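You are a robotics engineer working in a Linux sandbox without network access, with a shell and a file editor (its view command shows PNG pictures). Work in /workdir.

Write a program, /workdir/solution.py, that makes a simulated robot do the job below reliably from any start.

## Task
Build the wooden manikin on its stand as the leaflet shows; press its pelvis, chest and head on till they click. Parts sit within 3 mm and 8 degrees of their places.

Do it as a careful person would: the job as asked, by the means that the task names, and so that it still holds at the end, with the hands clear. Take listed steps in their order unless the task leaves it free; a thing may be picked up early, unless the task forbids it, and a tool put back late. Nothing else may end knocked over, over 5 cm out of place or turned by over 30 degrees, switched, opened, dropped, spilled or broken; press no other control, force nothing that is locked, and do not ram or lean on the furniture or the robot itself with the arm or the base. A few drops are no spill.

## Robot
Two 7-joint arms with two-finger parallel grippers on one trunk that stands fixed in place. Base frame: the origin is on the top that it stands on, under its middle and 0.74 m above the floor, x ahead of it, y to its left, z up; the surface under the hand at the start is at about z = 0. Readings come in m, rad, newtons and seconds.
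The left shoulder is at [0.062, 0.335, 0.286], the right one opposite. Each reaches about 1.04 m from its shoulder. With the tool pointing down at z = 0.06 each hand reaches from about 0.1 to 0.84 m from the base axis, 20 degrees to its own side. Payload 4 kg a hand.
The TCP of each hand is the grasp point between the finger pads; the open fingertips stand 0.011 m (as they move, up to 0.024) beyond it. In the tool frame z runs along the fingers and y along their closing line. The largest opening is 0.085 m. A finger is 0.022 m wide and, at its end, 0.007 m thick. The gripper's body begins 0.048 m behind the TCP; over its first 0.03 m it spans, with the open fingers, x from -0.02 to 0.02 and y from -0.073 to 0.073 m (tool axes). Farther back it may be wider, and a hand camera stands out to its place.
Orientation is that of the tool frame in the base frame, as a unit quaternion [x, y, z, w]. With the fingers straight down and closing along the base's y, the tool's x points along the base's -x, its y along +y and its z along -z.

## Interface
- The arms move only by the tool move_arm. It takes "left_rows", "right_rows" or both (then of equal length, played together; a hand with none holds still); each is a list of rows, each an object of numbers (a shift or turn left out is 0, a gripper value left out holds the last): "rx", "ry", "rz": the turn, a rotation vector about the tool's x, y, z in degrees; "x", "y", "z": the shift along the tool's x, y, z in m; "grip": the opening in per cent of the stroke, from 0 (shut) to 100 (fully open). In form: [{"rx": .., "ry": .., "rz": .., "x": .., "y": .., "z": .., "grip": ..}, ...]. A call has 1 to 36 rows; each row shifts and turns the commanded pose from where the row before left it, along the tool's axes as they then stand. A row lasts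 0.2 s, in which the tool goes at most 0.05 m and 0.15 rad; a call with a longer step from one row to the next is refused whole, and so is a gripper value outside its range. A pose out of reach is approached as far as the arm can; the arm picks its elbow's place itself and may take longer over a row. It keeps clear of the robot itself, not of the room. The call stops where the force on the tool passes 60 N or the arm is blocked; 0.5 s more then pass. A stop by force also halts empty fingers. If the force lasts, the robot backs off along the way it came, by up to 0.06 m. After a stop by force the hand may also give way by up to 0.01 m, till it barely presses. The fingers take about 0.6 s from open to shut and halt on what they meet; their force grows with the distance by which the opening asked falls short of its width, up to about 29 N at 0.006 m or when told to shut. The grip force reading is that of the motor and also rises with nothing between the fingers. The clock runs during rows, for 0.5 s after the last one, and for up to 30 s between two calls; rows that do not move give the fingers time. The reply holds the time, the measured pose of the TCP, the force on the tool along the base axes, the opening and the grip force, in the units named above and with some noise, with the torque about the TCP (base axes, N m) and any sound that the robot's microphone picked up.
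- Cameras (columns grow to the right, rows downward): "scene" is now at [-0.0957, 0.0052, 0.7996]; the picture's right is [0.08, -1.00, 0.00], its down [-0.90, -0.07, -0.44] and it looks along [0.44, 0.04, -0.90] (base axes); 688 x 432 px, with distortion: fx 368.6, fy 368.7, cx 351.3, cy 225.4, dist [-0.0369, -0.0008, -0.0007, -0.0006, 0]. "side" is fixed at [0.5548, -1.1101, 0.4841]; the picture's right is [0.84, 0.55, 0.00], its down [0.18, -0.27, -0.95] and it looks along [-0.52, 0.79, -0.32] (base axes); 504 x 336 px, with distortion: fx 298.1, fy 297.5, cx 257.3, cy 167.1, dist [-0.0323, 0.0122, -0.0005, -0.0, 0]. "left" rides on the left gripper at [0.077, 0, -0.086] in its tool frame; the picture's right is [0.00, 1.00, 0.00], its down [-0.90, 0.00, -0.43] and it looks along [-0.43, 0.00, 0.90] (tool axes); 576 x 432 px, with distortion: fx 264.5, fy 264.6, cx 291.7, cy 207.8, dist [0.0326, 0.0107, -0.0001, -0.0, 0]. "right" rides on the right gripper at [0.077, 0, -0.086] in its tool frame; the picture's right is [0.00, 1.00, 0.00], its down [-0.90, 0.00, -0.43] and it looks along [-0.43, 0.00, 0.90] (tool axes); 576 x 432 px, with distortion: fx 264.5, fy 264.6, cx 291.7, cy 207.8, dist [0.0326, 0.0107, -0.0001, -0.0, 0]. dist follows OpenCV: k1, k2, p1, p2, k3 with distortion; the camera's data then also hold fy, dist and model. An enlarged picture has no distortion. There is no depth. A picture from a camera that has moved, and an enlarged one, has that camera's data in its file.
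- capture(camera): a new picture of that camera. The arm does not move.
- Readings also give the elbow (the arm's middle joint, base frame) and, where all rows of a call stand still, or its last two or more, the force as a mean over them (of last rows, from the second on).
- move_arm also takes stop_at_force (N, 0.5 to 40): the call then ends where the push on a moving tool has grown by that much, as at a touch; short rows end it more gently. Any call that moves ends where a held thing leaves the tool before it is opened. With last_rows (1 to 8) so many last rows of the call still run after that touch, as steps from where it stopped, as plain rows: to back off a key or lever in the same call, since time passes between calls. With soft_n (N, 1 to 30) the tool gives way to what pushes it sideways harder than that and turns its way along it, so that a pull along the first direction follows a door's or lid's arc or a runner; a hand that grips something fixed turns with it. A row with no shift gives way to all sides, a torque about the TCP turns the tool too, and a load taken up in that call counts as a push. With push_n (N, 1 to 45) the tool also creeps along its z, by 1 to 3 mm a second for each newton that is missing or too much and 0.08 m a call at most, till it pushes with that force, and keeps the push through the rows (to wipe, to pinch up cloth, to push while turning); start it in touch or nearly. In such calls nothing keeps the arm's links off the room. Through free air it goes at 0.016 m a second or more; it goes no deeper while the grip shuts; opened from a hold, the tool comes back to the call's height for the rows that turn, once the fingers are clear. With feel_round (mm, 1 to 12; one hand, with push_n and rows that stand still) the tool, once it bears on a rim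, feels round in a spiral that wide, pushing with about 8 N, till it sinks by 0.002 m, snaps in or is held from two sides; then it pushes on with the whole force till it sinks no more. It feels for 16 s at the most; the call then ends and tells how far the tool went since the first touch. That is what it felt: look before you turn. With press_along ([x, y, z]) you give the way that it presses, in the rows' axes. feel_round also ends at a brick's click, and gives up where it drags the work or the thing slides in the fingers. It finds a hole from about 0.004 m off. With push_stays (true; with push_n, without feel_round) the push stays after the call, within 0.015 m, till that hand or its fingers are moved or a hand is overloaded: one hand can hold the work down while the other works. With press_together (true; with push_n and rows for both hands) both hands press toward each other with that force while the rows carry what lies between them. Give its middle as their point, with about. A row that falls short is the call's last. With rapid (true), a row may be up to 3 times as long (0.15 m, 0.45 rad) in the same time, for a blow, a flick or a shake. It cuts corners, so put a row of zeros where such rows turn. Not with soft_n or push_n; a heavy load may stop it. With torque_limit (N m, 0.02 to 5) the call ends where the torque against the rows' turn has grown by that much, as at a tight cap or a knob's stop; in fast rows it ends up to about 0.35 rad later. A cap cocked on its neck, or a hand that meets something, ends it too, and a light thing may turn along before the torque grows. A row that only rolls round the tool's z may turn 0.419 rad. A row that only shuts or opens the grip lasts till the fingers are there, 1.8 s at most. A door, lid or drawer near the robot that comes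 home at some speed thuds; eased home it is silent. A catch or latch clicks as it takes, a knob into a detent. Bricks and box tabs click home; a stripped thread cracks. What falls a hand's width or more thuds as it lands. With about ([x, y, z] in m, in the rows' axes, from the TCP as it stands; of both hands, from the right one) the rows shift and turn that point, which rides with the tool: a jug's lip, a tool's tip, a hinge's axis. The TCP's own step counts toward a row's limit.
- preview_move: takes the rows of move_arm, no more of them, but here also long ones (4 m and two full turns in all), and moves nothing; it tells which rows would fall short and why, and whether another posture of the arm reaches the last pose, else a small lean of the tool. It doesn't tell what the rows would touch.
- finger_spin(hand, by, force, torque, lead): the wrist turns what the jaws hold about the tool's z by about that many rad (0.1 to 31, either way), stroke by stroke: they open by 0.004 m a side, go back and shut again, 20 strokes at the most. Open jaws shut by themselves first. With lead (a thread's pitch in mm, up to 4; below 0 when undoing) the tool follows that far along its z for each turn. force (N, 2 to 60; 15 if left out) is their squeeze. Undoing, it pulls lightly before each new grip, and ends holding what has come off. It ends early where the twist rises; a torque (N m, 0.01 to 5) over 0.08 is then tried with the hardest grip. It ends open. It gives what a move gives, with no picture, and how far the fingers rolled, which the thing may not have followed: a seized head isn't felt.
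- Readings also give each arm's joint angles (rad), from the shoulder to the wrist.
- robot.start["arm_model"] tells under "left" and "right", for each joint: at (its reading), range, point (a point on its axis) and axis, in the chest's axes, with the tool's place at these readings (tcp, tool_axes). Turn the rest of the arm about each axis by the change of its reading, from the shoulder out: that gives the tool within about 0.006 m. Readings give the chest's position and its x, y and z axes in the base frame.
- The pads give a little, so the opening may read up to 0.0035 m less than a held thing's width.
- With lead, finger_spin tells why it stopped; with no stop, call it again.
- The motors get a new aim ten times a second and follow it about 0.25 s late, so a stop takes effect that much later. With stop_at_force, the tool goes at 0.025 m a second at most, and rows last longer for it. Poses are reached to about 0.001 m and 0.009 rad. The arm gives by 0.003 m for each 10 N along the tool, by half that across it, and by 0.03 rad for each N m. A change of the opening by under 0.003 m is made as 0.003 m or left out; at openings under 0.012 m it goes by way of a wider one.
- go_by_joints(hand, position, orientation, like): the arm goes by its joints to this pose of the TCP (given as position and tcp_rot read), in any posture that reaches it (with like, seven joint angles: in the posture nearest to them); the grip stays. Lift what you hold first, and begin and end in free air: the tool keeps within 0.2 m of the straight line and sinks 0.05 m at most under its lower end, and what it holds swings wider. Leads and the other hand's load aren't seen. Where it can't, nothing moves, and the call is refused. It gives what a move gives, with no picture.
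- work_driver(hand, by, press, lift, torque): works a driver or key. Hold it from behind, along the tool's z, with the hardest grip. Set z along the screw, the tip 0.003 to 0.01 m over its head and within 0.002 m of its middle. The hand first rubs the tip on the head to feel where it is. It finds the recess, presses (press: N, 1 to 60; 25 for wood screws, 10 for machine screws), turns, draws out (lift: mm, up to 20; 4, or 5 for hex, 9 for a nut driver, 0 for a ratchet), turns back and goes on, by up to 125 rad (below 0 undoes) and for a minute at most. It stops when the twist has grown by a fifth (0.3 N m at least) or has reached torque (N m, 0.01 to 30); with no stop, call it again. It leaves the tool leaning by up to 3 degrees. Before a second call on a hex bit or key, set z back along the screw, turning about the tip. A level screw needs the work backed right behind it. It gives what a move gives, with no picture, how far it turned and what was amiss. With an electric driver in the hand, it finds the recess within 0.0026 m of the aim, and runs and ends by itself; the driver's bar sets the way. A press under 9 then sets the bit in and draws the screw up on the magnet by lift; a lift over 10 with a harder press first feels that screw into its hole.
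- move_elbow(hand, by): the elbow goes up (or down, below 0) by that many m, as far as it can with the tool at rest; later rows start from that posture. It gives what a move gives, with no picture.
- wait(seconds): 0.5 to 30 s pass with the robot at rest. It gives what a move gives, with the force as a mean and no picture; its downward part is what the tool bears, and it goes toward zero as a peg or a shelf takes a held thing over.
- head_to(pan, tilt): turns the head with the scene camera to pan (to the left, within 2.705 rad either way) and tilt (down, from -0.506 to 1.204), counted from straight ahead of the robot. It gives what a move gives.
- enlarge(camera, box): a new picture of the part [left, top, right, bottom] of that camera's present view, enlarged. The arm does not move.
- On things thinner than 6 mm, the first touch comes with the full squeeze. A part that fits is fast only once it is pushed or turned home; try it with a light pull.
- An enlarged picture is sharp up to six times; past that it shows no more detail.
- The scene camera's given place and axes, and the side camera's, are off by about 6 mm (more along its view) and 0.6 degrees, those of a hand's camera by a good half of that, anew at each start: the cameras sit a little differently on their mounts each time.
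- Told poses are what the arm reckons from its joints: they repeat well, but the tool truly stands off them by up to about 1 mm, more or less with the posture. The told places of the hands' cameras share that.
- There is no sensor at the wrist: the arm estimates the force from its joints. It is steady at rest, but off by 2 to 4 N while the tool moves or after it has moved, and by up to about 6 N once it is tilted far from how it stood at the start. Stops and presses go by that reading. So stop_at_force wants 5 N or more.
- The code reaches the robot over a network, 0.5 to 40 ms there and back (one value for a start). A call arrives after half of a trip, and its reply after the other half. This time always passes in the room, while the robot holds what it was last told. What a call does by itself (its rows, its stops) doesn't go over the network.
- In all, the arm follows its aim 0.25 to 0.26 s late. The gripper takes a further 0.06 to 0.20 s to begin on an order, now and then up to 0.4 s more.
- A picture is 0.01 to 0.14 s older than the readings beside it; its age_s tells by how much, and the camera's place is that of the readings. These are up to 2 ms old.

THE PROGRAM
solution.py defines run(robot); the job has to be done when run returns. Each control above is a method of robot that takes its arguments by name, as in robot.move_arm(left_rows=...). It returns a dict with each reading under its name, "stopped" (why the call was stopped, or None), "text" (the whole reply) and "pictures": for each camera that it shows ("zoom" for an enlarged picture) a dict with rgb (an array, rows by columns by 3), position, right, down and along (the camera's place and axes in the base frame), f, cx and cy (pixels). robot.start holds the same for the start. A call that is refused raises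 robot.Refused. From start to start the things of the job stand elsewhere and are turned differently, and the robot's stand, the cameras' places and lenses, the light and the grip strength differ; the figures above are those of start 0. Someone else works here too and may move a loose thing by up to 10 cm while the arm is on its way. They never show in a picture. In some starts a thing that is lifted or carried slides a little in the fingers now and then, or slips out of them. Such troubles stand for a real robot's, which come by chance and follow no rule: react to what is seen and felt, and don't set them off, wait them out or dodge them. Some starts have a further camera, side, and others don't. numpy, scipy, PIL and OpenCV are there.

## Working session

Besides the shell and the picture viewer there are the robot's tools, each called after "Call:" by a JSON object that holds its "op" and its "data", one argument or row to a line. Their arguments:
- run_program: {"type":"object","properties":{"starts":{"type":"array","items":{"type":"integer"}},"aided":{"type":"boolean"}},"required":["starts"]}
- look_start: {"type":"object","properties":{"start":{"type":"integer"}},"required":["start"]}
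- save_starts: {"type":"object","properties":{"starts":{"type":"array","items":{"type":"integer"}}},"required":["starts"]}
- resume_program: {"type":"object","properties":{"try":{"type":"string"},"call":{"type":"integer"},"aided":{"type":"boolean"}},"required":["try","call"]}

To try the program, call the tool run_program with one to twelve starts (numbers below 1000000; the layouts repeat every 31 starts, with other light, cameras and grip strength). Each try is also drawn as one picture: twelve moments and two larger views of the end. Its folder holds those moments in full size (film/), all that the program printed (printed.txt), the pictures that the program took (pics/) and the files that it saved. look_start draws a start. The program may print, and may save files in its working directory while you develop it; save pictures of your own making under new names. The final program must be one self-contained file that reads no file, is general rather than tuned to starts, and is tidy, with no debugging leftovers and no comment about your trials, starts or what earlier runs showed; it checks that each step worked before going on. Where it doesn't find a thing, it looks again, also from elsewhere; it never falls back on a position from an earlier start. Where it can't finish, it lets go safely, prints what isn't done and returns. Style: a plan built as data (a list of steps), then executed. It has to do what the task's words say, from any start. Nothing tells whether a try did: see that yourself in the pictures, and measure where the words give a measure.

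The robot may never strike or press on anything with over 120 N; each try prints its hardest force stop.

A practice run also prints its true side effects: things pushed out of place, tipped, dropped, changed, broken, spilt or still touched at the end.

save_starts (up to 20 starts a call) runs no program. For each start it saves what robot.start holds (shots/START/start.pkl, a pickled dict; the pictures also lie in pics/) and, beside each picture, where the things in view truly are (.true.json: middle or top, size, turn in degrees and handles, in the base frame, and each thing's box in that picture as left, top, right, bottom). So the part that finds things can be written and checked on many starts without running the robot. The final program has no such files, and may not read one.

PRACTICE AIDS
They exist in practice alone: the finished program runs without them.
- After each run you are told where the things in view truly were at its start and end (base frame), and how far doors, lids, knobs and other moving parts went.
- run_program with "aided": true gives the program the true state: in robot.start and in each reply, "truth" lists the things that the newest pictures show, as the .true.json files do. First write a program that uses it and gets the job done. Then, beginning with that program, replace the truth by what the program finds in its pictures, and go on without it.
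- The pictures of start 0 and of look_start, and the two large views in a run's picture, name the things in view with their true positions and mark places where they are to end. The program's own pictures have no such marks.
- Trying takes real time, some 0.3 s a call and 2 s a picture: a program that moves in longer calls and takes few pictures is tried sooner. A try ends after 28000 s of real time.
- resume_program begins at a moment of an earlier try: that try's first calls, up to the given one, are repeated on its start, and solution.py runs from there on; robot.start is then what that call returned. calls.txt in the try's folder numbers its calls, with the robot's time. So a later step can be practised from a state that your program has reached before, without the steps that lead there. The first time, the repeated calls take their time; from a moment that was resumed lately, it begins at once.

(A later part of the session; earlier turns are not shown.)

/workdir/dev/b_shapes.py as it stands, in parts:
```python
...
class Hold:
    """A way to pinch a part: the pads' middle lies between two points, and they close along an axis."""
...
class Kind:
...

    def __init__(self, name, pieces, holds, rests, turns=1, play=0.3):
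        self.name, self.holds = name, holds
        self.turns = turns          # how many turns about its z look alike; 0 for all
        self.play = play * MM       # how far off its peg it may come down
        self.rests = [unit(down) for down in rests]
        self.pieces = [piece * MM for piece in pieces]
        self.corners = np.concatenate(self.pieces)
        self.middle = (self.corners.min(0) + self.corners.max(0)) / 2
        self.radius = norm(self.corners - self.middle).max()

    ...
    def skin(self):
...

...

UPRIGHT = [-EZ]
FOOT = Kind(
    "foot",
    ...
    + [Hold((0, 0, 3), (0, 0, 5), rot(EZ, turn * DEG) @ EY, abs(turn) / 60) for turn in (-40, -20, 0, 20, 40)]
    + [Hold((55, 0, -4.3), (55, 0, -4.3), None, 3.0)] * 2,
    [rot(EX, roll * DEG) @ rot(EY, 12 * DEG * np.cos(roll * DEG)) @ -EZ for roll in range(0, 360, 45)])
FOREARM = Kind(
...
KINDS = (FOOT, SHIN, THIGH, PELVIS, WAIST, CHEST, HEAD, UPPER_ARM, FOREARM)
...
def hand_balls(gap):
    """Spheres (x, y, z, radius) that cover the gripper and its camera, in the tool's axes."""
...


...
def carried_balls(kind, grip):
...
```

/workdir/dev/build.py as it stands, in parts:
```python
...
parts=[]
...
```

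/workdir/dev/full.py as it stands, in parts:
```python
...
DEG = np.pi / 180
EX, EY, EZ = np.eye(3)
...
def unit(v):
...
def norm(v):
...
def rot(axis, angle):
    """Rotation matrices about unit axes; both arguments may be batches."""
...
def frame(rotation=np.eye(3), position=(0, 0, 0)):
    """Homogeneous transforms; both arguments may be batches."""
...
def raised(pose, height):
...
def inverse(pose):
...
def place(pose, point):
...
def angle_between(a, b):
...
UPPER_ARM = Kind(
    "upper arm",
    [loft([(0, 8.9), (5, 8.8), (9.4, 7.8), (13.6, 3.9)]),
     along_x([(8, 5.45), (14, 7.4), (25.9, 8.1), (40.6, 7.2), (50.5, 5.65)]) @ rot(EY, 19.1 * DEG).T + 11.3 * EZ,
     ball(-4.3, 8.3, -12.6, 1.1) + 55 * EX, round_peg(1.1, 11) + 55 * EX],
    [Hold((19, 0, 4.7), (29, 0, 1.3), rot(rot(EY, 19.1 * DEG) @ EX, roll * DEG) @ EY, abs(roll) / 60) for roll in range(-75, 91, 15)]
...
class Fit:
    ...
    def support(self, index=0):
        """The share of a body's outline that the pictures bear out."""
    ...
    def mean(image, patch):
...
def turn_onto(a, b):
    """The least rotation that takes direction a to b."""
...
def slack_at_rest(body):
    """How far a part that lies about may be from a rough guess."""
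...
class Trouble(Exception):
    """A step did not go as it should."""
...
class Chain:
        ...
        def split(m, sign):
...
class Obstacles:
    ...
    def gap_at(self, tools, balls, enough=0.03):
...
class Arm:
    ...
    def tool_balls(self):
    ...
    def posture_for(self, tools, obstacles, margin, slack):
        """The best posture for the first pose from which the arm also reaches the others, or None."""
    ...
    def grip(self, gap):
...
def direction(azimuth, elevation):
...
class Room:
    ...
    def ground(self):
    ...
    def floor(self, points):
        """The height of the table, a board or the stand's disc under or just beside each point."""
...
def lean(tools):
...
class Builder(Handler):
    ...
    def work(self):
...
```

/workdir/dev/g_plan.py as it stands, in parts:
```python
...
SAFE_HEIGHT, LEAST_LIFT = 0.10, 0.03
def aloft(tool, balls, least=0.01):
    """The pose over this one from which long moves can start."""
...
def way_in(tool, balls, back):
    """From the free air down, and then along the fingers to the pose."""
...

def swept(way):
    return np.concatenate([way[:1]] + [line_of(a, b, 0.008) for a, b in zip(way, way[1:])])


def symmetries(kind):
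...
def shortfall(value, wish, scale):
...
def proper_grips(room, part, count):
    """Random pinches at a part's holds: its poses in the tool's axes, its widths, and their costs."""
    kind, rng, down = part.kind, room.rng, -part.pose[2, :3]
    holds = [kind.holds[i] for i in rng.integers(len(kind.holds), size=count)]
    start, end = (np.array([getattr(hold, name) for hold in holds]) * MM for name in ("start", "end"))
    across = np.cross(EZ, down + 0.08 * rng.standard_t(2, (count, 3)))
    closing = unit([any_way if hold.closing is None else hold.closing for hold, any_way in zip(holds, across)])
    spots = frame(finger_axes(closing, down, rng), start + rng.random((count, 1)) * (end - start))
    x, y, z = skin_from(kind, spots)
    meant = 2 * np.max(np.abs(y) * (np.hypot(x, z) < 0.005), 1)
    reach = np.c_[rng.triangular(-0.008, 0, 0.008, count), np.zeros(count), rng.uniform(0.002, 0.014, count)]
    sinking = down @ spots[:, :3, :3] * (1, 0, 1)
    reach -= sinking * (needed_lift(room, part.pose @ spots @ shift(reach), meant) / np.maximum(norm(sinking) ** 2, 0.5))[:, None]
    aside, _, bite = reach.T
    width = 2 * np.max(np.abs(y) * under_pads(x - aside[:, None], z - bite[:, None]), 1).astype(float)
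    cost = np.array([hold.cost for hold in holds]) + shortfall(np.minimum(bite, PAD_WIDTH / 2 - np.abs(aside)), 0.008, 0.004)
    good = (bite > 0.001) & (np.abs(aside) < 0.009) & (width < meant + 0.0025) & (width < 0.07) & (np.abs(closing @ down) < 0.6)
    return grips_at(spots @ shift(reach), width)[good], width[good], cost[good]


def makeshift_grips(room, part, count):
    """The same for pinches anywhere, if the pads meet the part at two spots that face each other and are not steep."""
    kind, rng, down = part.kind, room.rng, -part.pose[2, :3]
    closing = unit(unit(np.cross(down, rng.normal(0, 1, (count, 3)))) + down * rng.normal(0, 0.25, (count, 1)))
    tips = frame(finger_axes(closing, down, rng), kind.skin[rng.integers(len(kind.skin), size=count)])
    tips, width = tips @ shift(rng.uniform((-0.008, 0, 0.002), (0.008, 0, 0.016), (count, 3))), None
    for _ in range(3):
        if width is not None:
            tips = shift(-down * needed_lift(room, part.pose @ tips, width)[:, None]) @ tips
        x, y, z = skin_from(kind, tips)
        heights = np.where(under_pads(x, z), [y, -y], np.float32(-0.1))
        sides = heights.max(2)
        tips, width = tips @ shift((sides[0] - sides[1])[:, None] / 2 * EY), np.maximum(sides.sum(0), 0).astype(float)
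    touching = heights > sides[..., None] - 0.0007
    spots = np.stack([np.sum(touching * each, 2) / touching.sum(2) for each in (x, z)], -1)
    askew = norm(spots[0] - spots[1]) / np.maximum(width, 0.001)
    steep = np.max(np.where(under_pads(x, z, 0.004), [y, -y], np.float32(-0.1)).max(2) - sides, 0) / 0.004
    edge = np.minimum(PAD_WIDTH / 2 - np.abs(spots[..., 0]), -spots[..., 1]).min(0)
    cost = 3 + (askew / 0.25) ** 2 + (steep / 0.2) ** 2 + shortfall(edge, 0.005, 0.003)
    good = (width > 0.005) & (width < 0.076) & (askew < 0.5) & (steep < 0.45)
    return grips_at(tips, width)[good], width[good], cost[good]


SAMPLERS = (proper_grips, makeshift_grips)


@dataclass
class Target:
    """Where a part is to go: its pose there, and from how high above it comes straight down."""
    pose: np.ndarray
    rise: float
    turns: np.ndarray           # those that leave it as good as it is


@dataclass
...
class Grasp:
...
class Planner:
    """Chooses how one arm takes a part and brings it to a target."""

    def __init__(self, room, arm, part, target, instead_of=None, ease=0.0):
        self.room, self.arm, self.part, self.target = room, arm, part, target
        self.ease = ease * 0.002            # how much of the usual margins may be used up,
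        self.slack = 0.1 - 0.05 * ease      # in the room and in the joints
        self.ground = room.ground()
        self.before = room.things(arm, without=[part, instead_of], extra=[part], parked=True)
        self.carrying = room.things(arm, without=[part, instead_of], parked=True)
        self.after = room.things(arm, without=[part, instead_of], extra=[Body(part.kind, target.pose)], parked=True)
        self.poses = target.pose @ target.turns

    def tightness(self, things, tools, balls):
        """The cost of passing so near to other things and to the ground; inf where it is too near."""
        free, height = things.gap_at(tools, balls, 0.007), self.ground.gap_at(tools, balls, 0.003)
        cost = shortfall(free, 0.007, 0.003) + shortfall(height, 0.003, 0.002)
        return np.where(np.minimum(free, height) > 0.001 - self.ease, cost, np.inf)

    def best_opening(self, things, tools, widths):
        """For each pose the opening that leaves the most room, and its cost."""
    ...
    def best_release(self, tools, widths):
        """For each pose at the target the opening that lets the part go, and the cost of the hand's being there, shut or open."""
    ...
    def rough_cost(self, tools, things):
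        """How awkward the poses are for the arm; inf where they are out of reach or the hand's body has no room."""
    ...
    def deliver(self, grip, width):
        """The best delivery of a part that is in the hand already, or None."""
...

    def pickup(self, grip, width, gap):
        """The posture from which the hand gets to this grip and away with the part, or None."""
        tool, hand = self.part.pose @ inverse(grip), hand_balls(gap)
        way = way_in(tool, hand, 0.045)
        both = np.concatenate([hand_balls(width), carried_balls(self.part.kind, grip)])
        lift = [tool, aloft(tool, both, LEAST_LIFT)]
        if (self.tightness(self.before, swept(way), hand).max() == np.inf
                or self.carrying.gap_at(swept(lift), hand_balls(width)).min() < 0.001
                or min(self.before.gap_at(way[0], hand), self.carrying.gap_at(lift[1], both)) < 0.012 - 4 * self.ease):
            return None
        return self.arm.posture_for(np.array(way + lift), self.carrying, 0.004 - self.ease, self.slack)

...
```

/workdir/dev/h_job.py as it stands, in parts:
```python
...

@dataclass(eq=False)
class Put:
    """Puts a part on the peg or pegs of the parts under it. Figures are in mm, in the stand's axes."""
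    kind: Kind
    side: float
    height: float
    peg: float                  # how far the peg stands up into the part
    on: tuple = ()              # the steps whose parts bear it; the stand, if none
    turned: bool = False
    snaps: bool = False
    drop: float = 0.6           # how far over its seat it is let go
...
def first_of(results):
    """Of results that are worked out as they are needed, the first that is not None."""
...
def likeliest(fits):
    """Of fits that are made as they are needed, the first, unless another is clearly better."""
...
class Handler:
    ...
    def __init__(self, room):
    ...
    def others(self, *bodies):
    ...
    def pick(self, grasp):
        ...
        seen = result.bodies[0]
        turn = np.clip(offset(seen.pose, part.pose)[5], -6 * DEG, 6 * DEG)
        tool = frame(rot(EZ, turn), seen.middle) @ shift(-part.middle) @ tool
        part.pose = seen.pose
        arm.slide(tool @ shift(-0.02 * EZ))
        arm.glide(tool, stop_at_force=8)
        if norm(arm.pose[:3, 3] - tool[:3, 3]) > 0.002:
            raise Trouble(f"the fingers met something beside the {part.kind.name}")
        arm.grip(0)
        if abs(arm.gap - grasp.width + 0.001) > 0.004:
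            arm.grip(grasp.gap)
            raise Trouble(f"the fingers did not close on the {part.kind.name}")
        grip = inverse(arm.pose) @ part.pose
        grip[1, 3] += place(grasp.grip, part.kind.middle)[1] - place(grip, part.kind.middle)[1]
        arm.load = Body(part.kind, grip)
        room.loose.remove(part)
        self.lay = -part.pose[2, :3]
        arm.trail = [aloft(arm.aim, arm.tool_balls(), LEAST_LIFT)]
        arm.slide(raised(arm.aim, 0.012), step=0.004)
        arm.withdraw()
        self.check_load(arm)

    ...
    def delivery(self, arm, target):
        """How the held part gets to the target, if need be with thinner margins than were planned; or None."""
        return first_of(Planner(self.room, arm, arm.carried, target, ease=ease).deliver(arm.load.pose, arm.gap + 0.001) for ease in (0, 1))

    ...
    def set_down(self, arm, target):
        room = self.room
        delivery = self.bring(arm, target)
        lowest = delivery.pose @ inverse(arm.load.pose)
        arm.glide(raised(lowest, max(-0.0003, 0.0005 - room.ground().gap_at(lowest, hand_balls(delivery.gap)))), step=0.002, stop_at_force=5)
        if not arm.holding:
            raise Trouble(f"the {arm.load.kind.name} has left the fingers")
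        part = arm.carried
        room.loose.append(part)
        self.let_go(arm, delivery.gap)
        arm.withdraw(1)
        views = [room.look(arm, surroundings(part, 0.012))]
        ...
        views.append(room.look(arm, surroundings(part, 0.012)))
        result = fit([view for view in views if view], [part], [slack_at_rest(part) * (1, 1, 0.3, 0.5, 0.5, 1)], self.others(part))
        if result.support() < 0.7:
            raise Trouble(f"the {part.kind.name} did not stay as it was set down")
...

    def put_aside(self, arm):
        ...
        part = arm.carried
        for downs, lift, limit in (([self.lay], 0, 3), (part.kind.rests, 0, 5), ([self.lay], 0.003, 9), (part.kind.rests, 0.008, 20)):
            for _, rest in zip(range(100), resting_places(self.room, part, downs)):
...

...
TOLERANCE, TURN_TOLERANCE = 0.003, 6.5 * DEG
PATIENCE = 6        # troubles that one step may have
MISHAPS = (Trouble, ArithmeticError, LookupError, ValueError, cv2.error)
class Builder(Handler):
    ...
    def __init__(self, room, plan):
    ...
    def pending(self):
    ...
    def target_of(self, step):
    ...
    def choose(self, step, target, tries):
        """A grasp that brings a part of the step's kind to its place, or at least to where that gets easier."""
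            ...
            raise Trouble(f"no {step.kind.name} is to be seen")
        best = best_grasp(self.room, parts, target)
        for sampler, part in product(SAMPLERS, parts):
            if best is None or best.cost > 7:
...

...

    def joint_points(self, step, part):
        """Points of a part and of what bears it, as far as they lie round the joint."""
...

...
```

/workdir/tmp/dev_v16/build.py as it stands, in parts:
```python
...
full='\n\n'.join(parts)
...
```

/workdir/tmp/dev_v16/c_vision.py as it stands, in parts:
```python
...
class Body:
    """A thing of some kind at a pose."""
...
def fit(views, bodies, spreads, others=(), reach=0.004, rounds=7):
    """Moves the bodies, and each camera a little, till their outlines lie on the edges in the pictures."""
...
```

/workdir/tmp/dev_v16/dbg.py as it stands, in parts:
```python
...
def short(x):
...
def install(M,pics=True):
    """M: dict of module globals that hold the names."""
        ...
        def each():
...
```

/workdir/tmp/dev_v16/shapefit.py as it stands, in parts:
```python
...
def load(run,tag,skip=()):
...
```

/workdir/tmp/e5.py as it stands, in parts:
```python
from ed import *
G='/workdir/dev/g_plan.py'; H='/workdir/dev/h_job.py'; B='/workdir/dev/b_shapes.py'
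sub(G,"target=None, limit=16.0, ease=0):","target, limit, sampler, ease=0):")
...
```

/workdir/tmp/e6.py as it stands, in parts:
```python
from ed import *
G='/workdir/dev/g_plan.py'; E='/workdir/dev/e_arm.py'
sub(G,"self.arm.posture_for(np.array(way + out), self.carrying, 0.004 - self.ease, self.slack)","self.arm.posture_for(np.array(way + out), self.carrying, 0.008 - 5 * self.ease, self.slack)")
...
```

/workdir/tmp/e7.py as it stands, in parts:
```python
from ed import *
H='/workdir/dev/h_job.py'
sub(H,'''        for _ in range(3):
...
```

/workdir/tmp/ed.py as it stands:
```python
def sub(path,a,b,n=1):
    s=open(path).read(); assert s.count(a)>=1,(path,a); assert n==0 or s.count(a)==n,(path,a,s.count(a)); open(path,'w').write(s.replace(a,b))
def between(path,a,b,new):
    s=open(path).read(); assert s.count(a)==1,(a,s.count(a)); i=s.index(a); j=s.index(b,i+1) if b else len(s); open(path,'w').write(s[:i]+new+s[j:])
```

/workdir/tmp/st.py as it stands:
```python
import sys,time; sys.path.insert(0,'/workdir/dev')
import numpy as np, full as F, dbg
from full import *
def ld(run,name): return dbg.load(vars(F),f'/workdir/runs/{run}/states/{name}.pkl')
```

View /tmp/m.jpg

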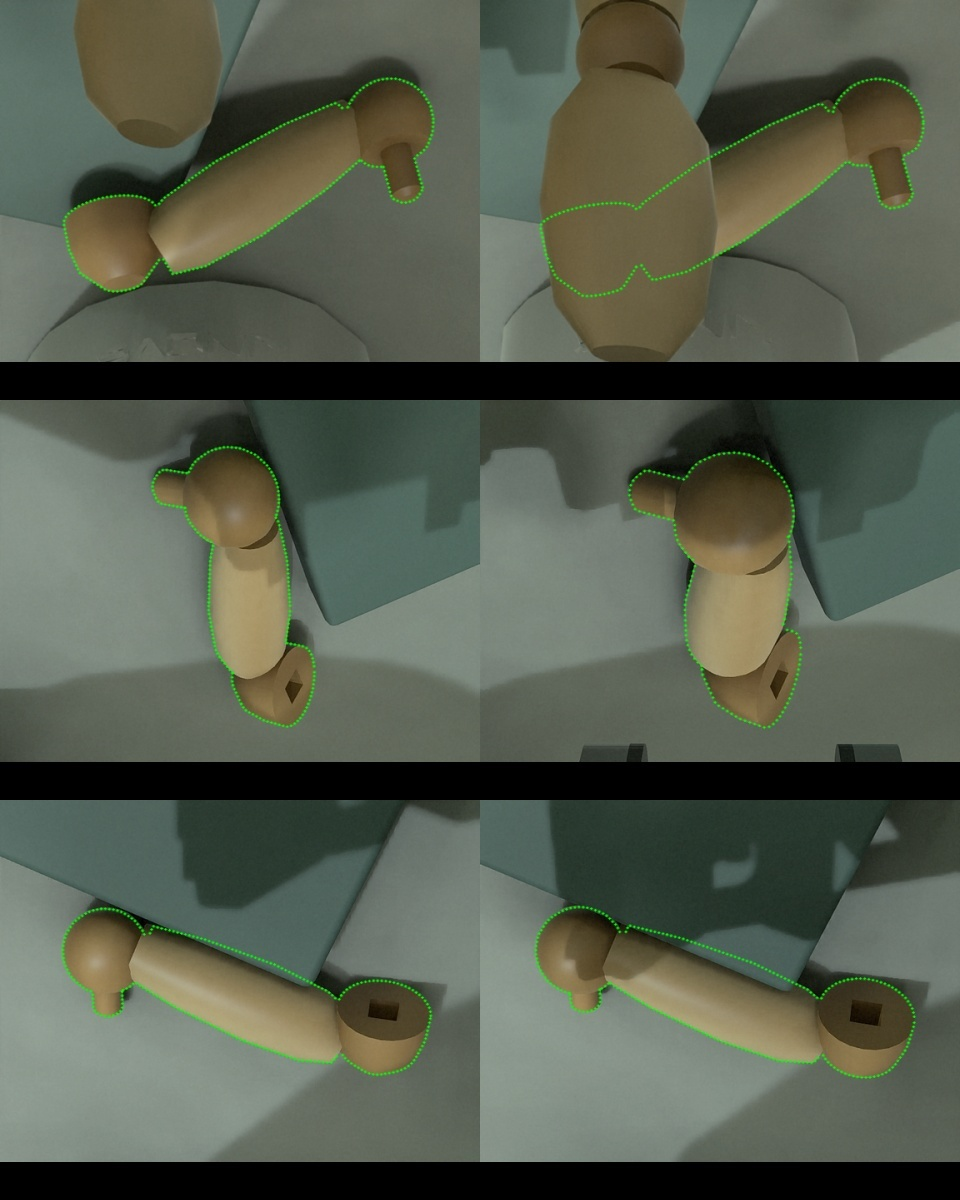

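```bash
cd /workdir/tmp; rm -rf dev_v17; cp -r ../dev dev_v17; cat > e30.py <<'E'
from ed import *
B='/workdir/dev/b_shapes.py'; G='/workdir/dev/g_plan.py'; H='/workdir/dev/h_job.py'
sub(B,'''    def __init__(self, name, pieces, holds, rests, turns=1, play=0.3):''','''    def __init__(self, name, pieces, holds, rests, lays=None, turns=1, play=0.3):''')
sub(B,'''        self.rests = [unit(down) for down in rests]
''','''        self.rests = rests          # its downward directions as it may be found,
        self.lays = lays or rests[:2]       # and as it may be set down
''')
sub(B,'''UPRIGHT = [-EZ]
''','''def rolled(*rolls):
    """The same for the upper arm, when it is rolled about its length."""
    return [rot(EX, roll * DEG) @ rot(EY, 12 * DEG * np.cos(roll * DEG)) @ -EZ for roll in rolls]


UPRIGHT = [-EZ]
''')
sub(B,'''    + [Hold((55, 0, -4.3), (55, 0, -4.3), None, 3.0)] * 2,
    [rot(EX, roll * DEG) @ rot(EY, 12 * DEG * np.cos(roll * DEG)) @ -EZ for roll in range(0, 360, 45)])''',
'''    + [Hold((55, 0, -4.3), (55, 0, -4.3), None, 3.0), Hold((0, 0, 6.8), (0, 0, 6.8), EZ, 2.0)] * 2
    + [Hold((27.2, 0, -0.2), (27.2, 0, -0.2), unit((72, 0, -10.4)), 2.0)] * 5,
    rolled(0, 45, -45, 100, -100, 140, -140, 180), lays=rolled(0, 30, -30))''')

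sub(G,'''def swept(way):''','''def way_up(tool, balls):
    """With a part: straight up off its peg, and then back along the fingers and on to the free air."""
    return way_in(raised(tool, LEAST_LIFT), balls, 0.03)[::-1]


def swept(way):''')
sub(G,'(width < 0.07) &','(width < 0.076) &')
sub(G,'''    cost = 3 + (askew / 0.25) ** 2 + (steep / 0.2) ** 2 + shortfall(edge, 0.005, 0.003)
    good = (width > 0.005) & (width < 0.076) & (askew < 0.5) & (steep < 0.45)''','''    cost = 4 + (askew / 0.15) ** 2 + (steep / 0.12) ** 2 + shortfall(edge, 0.005, 0.002)
    good = (width > 0.005) & (width < 0.076) & (askew < 0.4) & (steep < 0.35)''')
sub(G,'''SAMPLERS = (proper_grips, makeshift_grips)


''','''@dataclass
class Pinches:
    """Ways for one hand to take a part where it lies."""
    grips: np.ndarray           # the part's poses in the tool's axes
    widths: np.ndarray
    gaps: np.ndarray            # the openings with which the hand comes
    costs: np.ndarray


''')
sub(G,'''    turns: np.ndarray           # those that leave it as good as it is
''','''    turns: np.ndarray           # those that leave it as good as it is
    cost: float = 0.0
''')
between(G,'''    def __init__(self, room, arm, part, target, instead_of=None''','''    def tightness''','''    def __init__(self, room, arm, part, without=(), ease=0):
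        self.room, self.arm, self.part, self.without = room, arm, part, [part, *without]
        self.ease = ease * 0.002            # how much of the usual margins may be used up,
        self.slack = 0.1 - 0.05 * ease      # in the room and in the joints
        self.ground = room.ground()
        self.before = room.things(arm, self.without, extra=[part], parked=True)
        self.carrying = room.things(arm, self.without, parked=True)
        self.target = self.after = self.poses = None

    def toward(self, target):
        self.target, self.poses = target, target.pose @ target.turns
        self.after = self.room.things(self.arm, self.without, extra=[Body(self.part.kind, target.pose)], parked=True)
        return self

''')
between(G,'''    def pickup(self''',None,'''    def pinches(self, grips, widths, costs, limit):
        """Those of the grips for which the hand has room where the part lies."""
        picks = self.part.pose @ inverse(grips)
        costs = costs + self.rough_cost(picks, self.before)
        gaps, maybe = np.zeros(len(grips)), costs < limit
        gaps[maybe], tight = self.best_opening(self.before, picks[maybe], widths[maybe])
        costs[maybe] += tight
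        return Pinches(*(each[costs < limit] for each in (grips, widths, gaps, costs)))

    def pickup(self, grip, width, gap):
        """The posture from which the hand gets to this grip and away with the part, or None."""
        tool, hand = self.part.pose @ inverse(grip), hand_balls(gap)
        both = np.concatenate([hand_balls(width), carried_balls(self.part.kind, grip)])
        way, lift = way_in(tool, hand, 0.045), way_up(tool, both)
        if (self.tightness(self.before, swept(way), hand).max() == np.inf
                or self.carrying.gap_at(swept([tool, lift[0]]), hand_balls(width)).min() < 0.001 - self.ease
                or self.carrying.gap_at(swept(lift), both).min() < 0.001 - self.ease
                or min(self.before.gap_at(way[0], hand), self.carrying.gap_at(lift[-1], both)) < 0.012 - 4 * self.ease):
            return None
        return self.arm.posture_for(np.array(way + lift), self.carrying, 0.004 - self.ease, self.slack)

    def grasp(self, pinches, limit):
        """The best of the pinches that allows a delivery and costs less than the limit, or None."""
        grips, widths = pinches.grips, pinches.widths
        which = np.repeat(np.flatnonzero(pinches.costs < limit), min(len(self.poses), 3))
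        poses = self.poses[(np.arange(len(which)) * 13) % len(self.poses)]
        seats = poses @ inverse(grips[which])
        costs = pinches.costs[which] + self.rough_cost(seats, self.after)
        order, best = np.argsort(costs), None
        for batch in (order[first:first + 60] for first in range(0, len(order), 60)):
            batch = batch[costs[batch] < limit]
            releases, tight = self.best_release(seats[batch], widths[which[batch]])
            for j in np.argsort(costs[batch] + tight)[:8]:
                i, cost = which[batch[j]], costs[batch[j]]
                if cost + tight[j] < limit and pinches.costs[i] < limit:
                    posture = self.pickup(grips[i], widths[i], pinches.gaps[i])
                    if posture is None:
                        pinches.costs[i] = np.inf
                        continue
                    delivery = self.delivery(grips[i], widths[i], poses[batch[j]], releases[j])
                    if delivery and cost + delivery.cost < limit:
                        best = Grasp(self.arm, self.part, grips[i], widths[i], pinches.gaps[i], posture, self.target, cost + delivery.cost)
                        limit = best.cost - 0.2
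        return best


def best_grasp(room, parts, target, limit, without=(), ease=0, counts=(600, 3000)):
    """The best way for either arm to bring one of the parts to the target, or None."""
    planners, best = [Planner(room, arm, part, without, ease).toward(target) for part in parts for arm in room.arms], None
    for count in counts:
        for planner in planners:
            found = planner.grasp(planner.pinches(*proper_grips(room, planner.part, count), limit), limit)
            if found:
                best, limit = found, found.cost - 0.2
        if best is not None and best.cost < 2.5:
            break
    return best


def laid(room, kind, spot, turn):
    """The pose in which a part with this rotation has its middle over the spot and touches what is under it."""
    height = room.floor(np.array([(*spot[:2], 0)]))[0] - ((kind.corners - kind.middle) @ turn[2]).min()
    return frame(turn, np.r_[spot[:2], height] - turn @ kind.middle)


def resting_places(room, part, downs):
    """Random poses in which the part would rest on a free, level spot, with one of these directions down.

    Where it is too low to topple, it may also be let go a little higher.
    """
    kind, things = part.kind, room.things(room.arms[0], without=[part], parked=True)
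    centre = room.stand.pose[:2, 3]
    for _ in range(2000):
        spot = room.rng.uniform((0.15, centre[1] - 0.34), (0.44, centre[1] + 0.33))
        beyond = min([(np.abs(place(inverse(pose), (*spot, 0))[:2]) - half[:2]).max() for pose, half in room.boards], default=1)
        if abs(beyond) > kind.radius and norm(spot - centre) > 0.12:
            turn = rot(EZ, room.rng.uniform(0, 2 * np.pi)) @ turn_onto(downs[room.rng.integers(len(downs))], -EZ)
            pose = laid(room, kind, spot, turn)
            lift = room.rng.choice((0, 0.004, 0.008)) * (np.ptp(kind.corners @ turn[2]) < kind.radius)
            if things.gap_at(pose, kind.balls) > 0.015:
                yield Target(raised(pose, lift), 0.008, symmetries(kind) if kind.turns or turn[2, 2] > 0.999 else np.eye(4)[None], lift / 0.006)


def best_detour(room, part, target, limit, without=(), ease=0):
    """A grasp that sets the part down somewhere else: where the target, if there is one, is in good reach."""
    grips = [np.concatenate(each) for each in zip(proper_grips(room, part, 4000), makeshift_grips(room, part, 6000))]
    planners, best = [Planner(room, arm, part, without, ease) for arm in room.arms], None
    stocks = [planner.pinches(*grips, limit) for planner in planners]
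    for tries, rest in zip(range(150), resting_places(room, part, part.kind.lays + [-part.pose[2, :3]])):
        spare = limit - rest.cost - min(stock.costs.min(initial=np.inf) for stock in stocks)
        if spare < -rest.cost or best is not None and tries > 4 * best.cost:
            break
        onward = rest.cost
        if target is not None:
            there = Body(part.kind, laid(room, part.kind, place(rest.pose, part.kind.middle), rest.pose[:3, :3]))
            second = best_grasp(room, [there], target, min(spare, 4.5), [part, *without], counts=(500,))
            onward += np.inf if second is None else second.cost
        for planner, stock in zip(planners, stocks):
            first = onward < limit and planner.toward(rest).grasp(stock, limit - onward)
            if first:
                first.cost += onward
                best, limit = first, first.cost - 0.2
    return best


def best_move(room, parts, target, limit, without=(), ease=0):
    """The best grasp that brings one of the parts to the target, at once or by way of another spot; or None."""
    best = best_grasp(room, parts, target, limit, without, ease)
    for part in parts:
        if best is None or best.cost > 7:
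            best = best_detour(room, part, target, limit if best is None else best.cost - 2, without, ease) or best
    return best
''')

between(H,'''        best = best_grasp(self.room, parts, target)
''','''    def joint_points''','''        room, spots = self.room, [target.pose[:3, 3]] + [part.middle for part in parts]
        distances = {body: norm((body.middle - spots)[:, :2]).min() for body in room.loose if body not in parts}
        neighbours = sorted((body for body in distances if distances[body] < 0.15), key=distances.get)[:4]
        best = None
        for ease in (0, 1):
            if best is None or best.cost > POOR:
                best = best_move(room, parts, target, best.cost - 2 if best else HOPELESS, ease=ease) or best
            for body in neighbours:
                if best is None or best.cost > POOR:
                    best = self.clearing(body, parts, target, best.cost - 2 if best else HOPELESS, ease) or best
        movable = deque(parts + neighbours)
        movable.rotate(-tries)
        best = best or first_of(best_detour(room, body, None, 2 * HOPELESS, ease=1) for body in movable)
        if best is None:
            raise Trouble(f"no hand can take the {step.kind.name}")
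        return best

    def clearing(self, body, parts, target, limit, ease):
        """A grasp that moves a neighbour out of the way, if that helps one of the parts to the target; or None."""
        then = best_move(self.room, parts, target, limit, [body], ease)
        first = then and best_detour(self.room, body, None, limit - then.cost)
        if first:
            first.cost += then.cost
        return first

''')
sub(H,'''PATIENCE = 6 ''','''POOR, HOPELESS = 10, 16         # costs of a grasp
PATIENCE = 6 ''')
sub(H,'''        arm.grip(0)
        if abs(arm.gap - grasp.width + 0.001) > 0.004:
            arm.grip(grasp.gap)
            raise Trouble(f"the fingers did not close on the {part.kind.name}")
''','''        for gap in (grasp.width - 0.01, 0) if grasp.width > 0.025 else (0,):
            arm.grip(gap)
            if abs(arm.gap - grasp.width + 0.001) > 0.004:
                arm.grip(max(grasp.gap, arm.gap + 0.008))
                raise Trouble(f"the fingers did not close on the {part.kind.name}")
''')
sub(H,'''        arm.trail = [aloft(arm.aim, arm.tool_balls(), LEAST_LIFT)]
''','''        arm.trail = way_up(arm.aim, arm.tool_balls())[::-1]
''')
sub(H,'''first_of(Planner(self.room, arm, arm.carried, target, ease=ease).deliver(arm.load.pose, arm.gap + 0.001) for ease in (0, 1))''',
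'''first_of(Planner(self.room, arm, arm.carried, ease=ease).toward(target).deliver(arm.load.pose, arm.gap + 0.001) for ease in (0, 1))''')
sub(H,'''        result = fit([view for view in views if view], [part], [slack_at_rest(part) * (1, 1, 0.3, 0.5, 0.5, 1)], self.others(part))
''','''        downs = [-part.pose[2, :3]] + sorted(part.kind.rests, key=lambda down: down @ part.pose[2, :3])[:3]
        guesses = (Body(part.kind, laid(room, part.kind, part.middle, turn_onto(part.pose[:3, :3] @ down, -EZ) @ part.pose[:3, :3])) for down in downs)
        result = likeliest(fit([view for view in views if view], [guess], [slack_at_rest(guess) * (1, 1, 0.3, 0.5, 0.5, 1)], self.others(part))
                           for guess in guesses)
''')
E
python e30.py; cd ..; python dev/build.py; sed -n '/^class Fit/,/^def fit/p' dev/c_vision.py; sed -n '/^def fit/,/^def [a-z]*_/p' dev/c_vision.py | head -70
```

```text
2306 lines
class Fit:
    bodies: list
    views: list
    counts: np.ndarray          # outline points in sight, for each view and body
    hits: np.ndarray            # those of them that lie on an edge in the picture
    misses: np.ndarray          # those that don't, though an edge would show there
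    covariance: np.ndarray

    def support(self, index=0):
        """The share of a body's outline that the pictures bear out."""
        return self.hits[:, index].sum() / max(self.counts[:, index].sum(), 1)

    def accord(self, index=0):
        """The same, as far as the pictures can tell; it tends to a half where they tell little."""
        return (self.hits[:, index].sum() + 6) / (self.hits[:, index].sum() + self.misses[:, index].sum() + 12)

    def merit(self):
        return self.hits[:, 0].sum() - 1.5 * self.misses[:, 0].sum()

    def doubt(self, point):
        """How unsure it is where the first body's point lies beside the second body, the worst way along the level."""
        rate = np.hstack([sign * np.c_[np.eye(3), np.cross(point - body.pose[:3, 3], np.eye(3))] for sign, body in zip((1, -1), self.bodies)])[:2]
        return np.sqrt(np.linalg.eigvalsh(rate @ self.covariance[:12, :12] @ rate.T)[-1])


def fit(views, bodies, spreads, others=(), reach=0.004, rounds=7):
def fit(views, bodies, spreads, others=(), reach=0.004, rounds=7):
    """Moves the bodies, and each camera a little, till their outlines lie on the edges in the pictures."""
    now, cameras = [copy(body) for body in bodies], [copy(view) for view in views]
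    prior = 1 / np.concatenate(list(spreads) + [spread(0.7, 0.08)] * len(views)) ** 2
    covered = [view.silhouette(others) for view in views]
    counts, hits, misses = np.zeros((3, len(views), len(bodies)))
    for width in np.geomspace(reach, 0.0008, rounds - 1).tolist() + [0.0008]:
        moved = np.concatenate([offset(a.pose, b.pose) for a, b in zip(now + cameras, list(bodies) + list(views))])
        square, pull = np.diag(prior), -prior * moved
        for v, view in enumerate(cameras):
            for b, body in enumerate(now):
                trace, search = (mark_outline, white_lines) if body.kind is STAND else (outline, wood_edges)
                beside = [other for other in now if other is not body and other.kind is not STAND]
                points, normals = trace(view, body, covered[v] | view.silhouette(beside))
                seen = view.shows(points) & ~hidden(view.pose[:3, 3], points, view.screens)
                points, normals = points[seen], normals[seen]
                counts[v, b], hits[v, b], misses[v, b] = len(points), 0, 0
                if len(points) < 4:
                    continue
                pixel = view.pixel_size(body.middle)
                span = int(np.clip(width / pixel, 2, 60))
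                pixels = view.project(points)
                gaps, found = search(views[v], pixels, normals, span)
                met = found & (np.abs(gaps) < max(1.0, 0.0004 / pixel))
                hits[v, b], misses[v, b] = met.sum(), np.sum(~met & ~veiled(views[v], pixels, normals))
                scale = max(0.5, 0.00012 / pixel, span / 5)
                weights = found / (1 + (gaps / scale) ** 2) / (2 * scale) ** 2
                local = apply(inverse(view.pose), points)
                slope = np.c_[normals, -np.sum(normals * local[:, :2], 1) / local[:, 2]] * view.focal / local[:, 2:]
                slope = slope @ view.pose[:3, :3].T
                rate = np.c_[slope, np.cross(points - body.pose[:3, 3], slope),
                             -slope, -np.cross(points - view.pose[:3, 3], slope)]
                columns = np.r_[6 * b + np.arange(6), 6 * (len(bodies) + v) + np.arange(6)]
                square[np.ix_(columns, columns)] += rate.T @ (rate * weights[:, None])
                pull[columns] += rate.T @ (weights * gaps)
        for thing, step in zip(now + cameras, np.linalg.solve(square, pull).reshape(-1, 6)):
            thing.pose = nudged(thing.pose, step)
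    return Fit(now, cameras, counts, hits, misses, np.linalg.inv(square))


def match_marks(view, guess, turns):
```

```bash
cd /workdir/tmp; python - <<'E'
from ed import *
H='/workdir/dev/h_job.py'
sub(H,"(part.kind.rests, 0, 5), ([self.lay]","(part.kind.lays, 0, 5), ([self.lay]")
E
python ../dev/build.py
cat > c1.py <<'E'
from st import *
np.set_printoptions(precision=2,suppress=True)
def settle(room,part,pose):
    k=part.kind
    if k is UPPER_ARM:
        d=-pose[2,:3]; down=max(rolled(0,102,-102),key=lambda r:r@d)
    else: down=max(k.rests,key=lambda r:r@-pose[2,:3])
    part.pose=laid(room,k,place(pose,k.middle),turn_onto(pose[:3,:3]@down,-EZ)@pose[:3,:3])
def sim(b,step,verbose=True):
    o=[]
    for k in range(8):
        T=b.target_of(step); t=time.time()
        try: g=b.choose(step,T,k)
        except Trouble as e: o.append('NONE %.0fs'%(time.time()-t)); return o,None
        o.append('%s%s:%s%.1f/%d w%d'%(g.part.kind.name[:5],'' if g.target is T else '*',g.arm.hand[0],g.cost,np.degrees(lean(g.part.pose@inverse(g.grip))),g.width*1e3)+(' lift%.0f down%s'%(g.target.cost*6,-g.target.pose[2,:3]) if g.target is not T else '')+' %.0fs'%(time.time()-t))
        if g.target is T: return o,g
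        settle(b.room,g.part,g.target.pose)
    return o,None
if __name__=='__main__':
  for a in sys.argv[1:]:
    b=ld(*a.split(':')); step=b.pending()[0]
    print(a,[(dbg.short(p),-p.pose[2,:3]) for p in b.room.loose if p.kind is step.kind]); print('   ',' | '.join(sim(b,step)[0]),flush=True)
E
(python c1.py 020_start11:s697 020_start11:s749 > /tmp/o1 2>&1 &); python c1.py 020_start13:s782 020_start13:s832 020_start13:s985; cat /tmp/o1
```

```text
2306 lines
020_start13:s782 [('upper arm@[ 176.44 -320.59    9.6 ]', array([0.04, 0.7 , 0.71]))]
    upper*:r6.3/31 w72 lift0 down[0.04 0.7  0.71] 104s | upper*:l7.5/38 w72 lift8 down[-0.18  0.49 -0.85] 5s | upper:r2.5/15 w15 0s
020_start13:s832 [('upper arm@[ 180.29 -324.06    7.74]', array([0.04, 0.96, 0.27]))]
    upper*:l3.1/0 w72 lift0 down[0.04 0.96 0.27] 99s | upper:r7.0/43 w15 1s
020_start13:s985 [('upper arm@[ 323.34 -406.08    7.52]', array([0.04, 0.96, 0.29]))]
    upper*:l11.7/23 w71 lift4 down[-0.18  0.49 -0.85] 30s | upper:r1.5/4 w16 0s
020_start11:s697 [('upper arm@[ 146.09 -343.19   15.86]', array([ 0.09, -0.39, -0.92]))]
    upper*:r8.0/51 w17 lift4 down[ 0.09 -0.39 -0.92] 5s | upper:l0.6/2 w16 0s
020_start11:s749 [('upper arm@[ 125.57 -358.99   10.27]', array([ 0.06, -0.95,  0.31]))]
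    forea*:l0.7/11 w14 lift0 down[ 0.  0. -1.] 38s | NONE 17s
```

```bash
cd /workdir/tmp; cat > e31.py <<'E'
from ed import *
B='/workdir/dev/b_shapes.py'; G='/workdir/dev/g_plan.py'; H='/workdir/dev/h_job.py'
between(G,'def laid(','def resting_places','''def laid(room, kind, spot, turn):
    """The pose in which a part with this rotation has its middle over the spot and touches what is under it."""
    height = room.floor(np.array([(*spot[:2], 0)]))[0] - ((kind.corners - kind.middle) @ turn[2]).min()
    return frame(turn, np.r_[spot[:2], height] - turn @ kind.middle)


def settled(room, kind, pose):
    """The part as it comes to rest when it is let go in this pose: it tips till its weight is lowest."""
    turn, corners = pose[:3, :3], kind.corners - kind.skin.mean(0)
    for angle in np.geomspace(3 * DEG, DEG, 50):
        turns = np.concatenate([[turn], rot(direction(np.arange(0, 360, 15) * DEG, 0), angle) @ turn])
        turn = turns[(turns[:, 2] @ corners.T).min(1).argmax()]
    return Body(kind, laid(room, kind, place(pose, kind.middle), turn))


''')
sub(G,'''            there = Body(part.kind, laid(room, part.kind, place(rest.pose, part.kind.middle), rest.pose[:3, :3]))
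            second = best_grasp(room, [there], target,''','''            second = best_grasp(room, [settled(room, part.kind, rest.pose)], target,''')
between(H,'''        downs = [-part.pose[2, :3]] + sorted''','''        if result.support() < 0.7:''','''        guesses = [Body(part.kind, laid(room, part.kind, part.middle, part.pose[:3, :3])), settled(room, part.kind, part.pose)]
        result = likeliest(fit([view for view in views if view], [guess], [slack_at_rest(guess) * (1, 1, 0.3, 0.5, 0.5, 1)], self.others(part))
                           for guess in guesses)
''')
between(H,'''        for ease in (0, 1):
            if best is None or best.cost > POOR:''','''        movable = deque''','''        for ease, body in [(0, None), (1, None)] + [(1, body) for body in neighbours]:
            if best is None or best.cost > POOR:
                limit = HOPELESS if best is None else best.cost - 2
                best = (self.clearing(body, parts, target, limit) if body else best_move(room, parts, target, limit, ease=ease)) or best
''')
sub(H,'def clearing(self, body, parts, target, limit, ease):','def clearing(self, body, parts, target, limit):')
sub(H,'best_move(self.room, parts, target, limit, [body], ease)','best_move(self.room, parts, target, limit, [body], ease=1)')
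sub('c1.py','''    k=part.kind
    if k is UPPER_ARM:
        d=-pose[2,:3]; down=max(rolled(0,102,-102),key=lambda r:r@d)
    else: down=max(k.rests,key=lambda r:r@-pose[2,:3])
    part.pose=laid(room,k,place(pose,k.middle),turn_onto(pose[:3,:3]@down,-EZ)@pose[:3,:3])
''','''    part.pose=settled(room,part.kind,pose).pose
''')
E
python e31.py; python ../dev/build.py; cat ../dev/x0.py; cat > s2.py <<'E'
from st import *
np.set_printoptions(precision=2,suppress=True)
b=ld('020_start11','s697')
for k in KINDS:
    t=time.time()
    print(k.name,[(d.round(2).tolist(),'%.0f'%np.degrees(angle_between(d,-settled(b.room,k,frame(turn_onto(d,-EZ),(0.3,0.4,0))).pose[2,:3]))) for d in k.rests+k.lays],'%.2f'%(time.time()-t))
E
python s2.py; grep -n "697\|698" ../runs/020_start11/calls.txt | head; grep -c . ../runs/020_start13/calls.txt; sed -n 770,790p ../runs/020_start13/calls.txt | cut -c1-150
```

```text
2311 lines
import numpy as np, time, os, pickle
from scipy.spatial.transform import Rotation as Rot
np.set_printoptions(precision=4,suppress=True,linewidth=200)
def T(R=None,p=None):
    M=np.eye(4)
    if R is not None: M[:3,:3]=R
    if p is not None: M[:3,3]=p
    return M
def inv(M): return T(M[:3,:3].T,-M[:3,:3].T@M[:3,3])
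def pose(r,h): return T(Rot.from_quat(r[h+'_tcp_rot']).as_matrix(),r[h+'_position'])
def toolR(yaw,tx=0,ty=0):
    return (Rot.from_euler('z',yaw,degrees=True)*Rot.from_euler('y',180,degrees=True)*Rot.from_rotvec(np.radians([tx,ty,0]))).as_matrix()
def rows(A,B,step=0.045,rot=0.14):
    d=B[:3,3]-A[:3,3]; rv=Rot.from_matrix(A[:3,:3].T@B[:3,:3]).as_rotvec()
    n=max(1,int(np.ceil(max(np.linalg.norm(d)/step,np.linalg.norm(rv)/rot))))
    out=[];R=A[:3,:3]
    for i in range(n):
        s=R.T@d/n; w=np.degrees(rv/n)
        out.append(dict(x=float(s[0]),y=float(s[1]),z=float(s[2]),rx=float(w[0]),ry=float(w[1]),rz=float(w[2])))
        R=R@Rot.from_rotvec(rv/n).as_matrix()
    return out
def err(A,B):
    return (A[:3,3]-B[:3,3])*1000, np.degrees(Rot.from_matrix(A[:3,:3]@B[:3,:3].T).as_rotvec())
def campose(p): return T(np.c_[p['right'],p['down'],p['along']],p['position'])
foot [([-0.0, -0.0, -1.0], '0'), ([-0.99, 0.0, 0.12], '1'), ([0.99, 0.0, 0.12], '1'), ([-0.0, -0.0, -1.0], '0'), ([-0.99, 0.0, 0.12], '1')] 0.09
shin [([-0.0, -0.0, -1.0], '0'), ([0.0, 1.0, -0.05], '5'), ([0.0, 0.98, 0.19], '16'), ([-0.0, -0.0, -1.0], '0'), ([0.0, 1.0, -0.05], '5')] 0.09
thigh [([-0.0, -0.0, -1.0], '0'), ([0.0, 1.0, -0.05], '4'), ([0.0, 0.98, 0.19], '15'), ([-0.0, -0.0, -1.0], '0'), ([0.0, 1.0, -0.05], '4')] 0.11
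pelvis [([-0.0, -0.0, -1.0], '0'), ([0.0, 0.99, 0.16], '0'), ([0.0, 0.93, 0.36], '12'), ([-0.98, 0.0, 0.17], '20'), ([-0.0, -0.0, -1.0], '0'), ([0.0, 0.99, 0.16], '0')] 0.18
waist [([-0.0, -0.0, -1.0], '0'), ([0.0, 0.54, -0.84], '33'), ([0.0, 0.98, -0.17], '6'), ([-0.0, -0.0, -1.0], '0'), ([0.0, 0.54, -0.84], '33')] 0.03
chest [([-0.0, -0.0, -1.0], '0'), ([0.0, 0.99, -0.1], '0'), ([0.0, 0.98, 0.17], '16'), ([-0.0, -0.0, -1.0], '0'), ([0.0, 0.99, -0.1], '0')] 0.13
head [([-0.0, -0.0, -1.0], '0'), ([0.0, 0.98, -0.17], '4'), ([0.0, 0.99, 0.12], '17'), ([-0.0, -0.0, -1.0], '0'), ([0.0, 0.98, -0.17], '4')] 0.03
upper arm [([-0.21, 0.0, -0.98], '3'), ([-0.15, 0.7, -0.7], '6'), ([-0.15, -0.7, -0.7], '6'), ([0.04, 0.98, 0.17], '0'), ([0.04, -0.98, 0.17], '0'), ([0.16, 0.63, 0.76], '37'), ([0.16, -0.63, 0.76], '37'), ([0.21, 0.0, 0.98], '77'), ([-0.21, 0.0, -0.98], '3'), ([-0.18, 0.49, -0.85], '18'), ([-0.18, -0.49, -0.85], '18')] 0.05
forearm [([-0.0, -0.0, -1.0], '0'), ([0.0, 1.0, -0.0], '5'), ([-0.71, 0.71, -0.0], '8'), ([-1.0, 0.0, -0.0], '5'), ([-0.71, -0.71, -0.0], '8'), ([-0.0, -0.0, -1.0], '0'), ([0.0, 1.0, -0.0], '5')] 0.03
473:473 697.2 s move_arm
474:474 698.7 s move_arm
697:697 1016.0 s move_arm
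698:698 1051.4 s go_by_joints
1191
770 1174.8 s enlarge
771 1174.8 s enlarge
772 1174.9 s capture
773 1176.3 s move_arm
774 1177.8 s move_arm
775 1177.8 s enlarge
776 1177.8 s enlarge
777 1186.8 s go_by_joints
778 1187.6 s move_arm
779 1218.7 s move_arm
780 1221.6 s go_by_joints
781 1228.9 s go_by_joints
782 1228.9 s enlarge
783 1228.9 s enlarge
784 1230.5 s move_arm
785 1230.5 s enlarge
786 1231.5 s move_arm
787 1232.8 s move_arm
788 1234.2 s move_arm
789 1235.3 s move_arm
790 1237.6 s move_arm
```

```bash
cd /workdir; cat > tmp/res.sh <<'E'
#!/bin/bash
# res.sh run state : write a solution.py that resumes from a dumped state
python /workdir/dev/build.py
cat > /workdir/solution.py <<X
import sys
sys.path.insert(0,'/workdir/dev')
import full, dbg
dbg.install(vars(full))
full.print=lambda *a: dbg.P('PRINT',*a)
def run(robot):
    b=dbg.load(vars(full),'/workdir/runs/$1/states/$2.pkl',robot)
    for arm in b.room.arms: arm.aim=arm.pose
    b.room.rng.random(${3:-0})
    try: b.work()
    except Exception as e:
        import traceback; dbg.P('CRASH',traceback.format_exc()); print('CRASH',repr(e))
    dbg.P('END')
X
E
chmod +x tmp/res.sh; tmp/res.sh 020_start13 s782
```

```text
2311 lines
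```

Call:
{"op": "resume_program", "data": {
  "try": "020_start13",
  "call": 778
}}

```text
start 13: the program ran to its end; ended at 1691 s after 308 calls; force stops 0; side effects: none; picture: runs/021_start13/film.png
truly, at the start (base frame, m): manikin foot middle [0.119, -0.005, 0.016], turned 7.0 degrees; manikin shin middle [0.42, 0.159, 0.036], turned 172.0 degrees; manikin thigh middle [0.439, 0.029, 0.036], turned -87.0 degrees; manikin foot middle [0.114, -0.114, 0.016], turned -66.0 degrees; manikin shin middle [0.388, -0.236, 0.036], turned -161.0 degrees; manikin thigh middle [0.438, 0.106, 0.036], turned 60.0 degrees; manikin waist middle [0.154, 0.287, 0.009], turned 31.0 degrees; manikin upper arm middle [0.365, -0.035, 0.008], turned -87.0 degrees; manikin forearm middle [0.285, -0.25, 0.052], turned -97.0 degrees; manikin upper arm middle [0.176, -0.32, 0.011], turned 83.0 degrees; manikin forearm middle [0.276, -0.319, 0.052], turned -97.0 degrees; manikin pelvis middle [0.109, 0.033, 0.013], turned -10.0 degrees; manikin chest middle [0.138, -0.195, 0.017], turned -93.0 degrees; manikin head middle [0.343, 0.329, 0.014], turned -161.0 degrees; manikin leaflet middle [0.578, -0.018, 0.133], turned -87.0 degrees; top rail middle [0.288, -0.525, 0.007], turned 0.0 degrees
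truly, at the end (base frame, m): manikin foot middle [0.241, 0.007, 0.026], turned -90.0 degrees; manikin shin middle [0.25, -0.027, 0.067], turned -72.0 degrees; manikin thigh middle [0.25, 0.007, 0.128], turned -126.0 degrees; manikin foot middle [0.24, -0.027, 0.026], turned -90.0 degrees; manikin shin middle [0.25, 0.007, 0.067], turned -23.0 degrees; manikin thigh middle [0.25, -0.027, 0.128], turned 121.0 degrees; manikin waist middle [0.25, -0.01, 0.198], turned 115.0 degrees; manikin upper arm middle [0.25, -0.075, 0.245], turned -90.0 degrees; manikin forearm middle [0.25, 0.086, 0.281], turned -88.0 degrees; manikin upper arm middle [0.25, 0.055, 0.245], turned 90.0 degrees; manikin forearm middle [0.25, -0.105, 0.281], turned -90.0 degrees; manikin pelvis middle [0.25, -0.01, 0.188], turned -91.0 degrees; manikin chest middle [0.25, -0.01, 0.243], turned 90.0 degrees; manikin head middle [0.25, -0.01, 0.289], turned 32.0 degrees; acrylic pane middle [0.33, -0.68, 0.053], turned -90.0 degrees; window mount middle [0.37, -0.68, 0.053], turned -90.0 degrees
```

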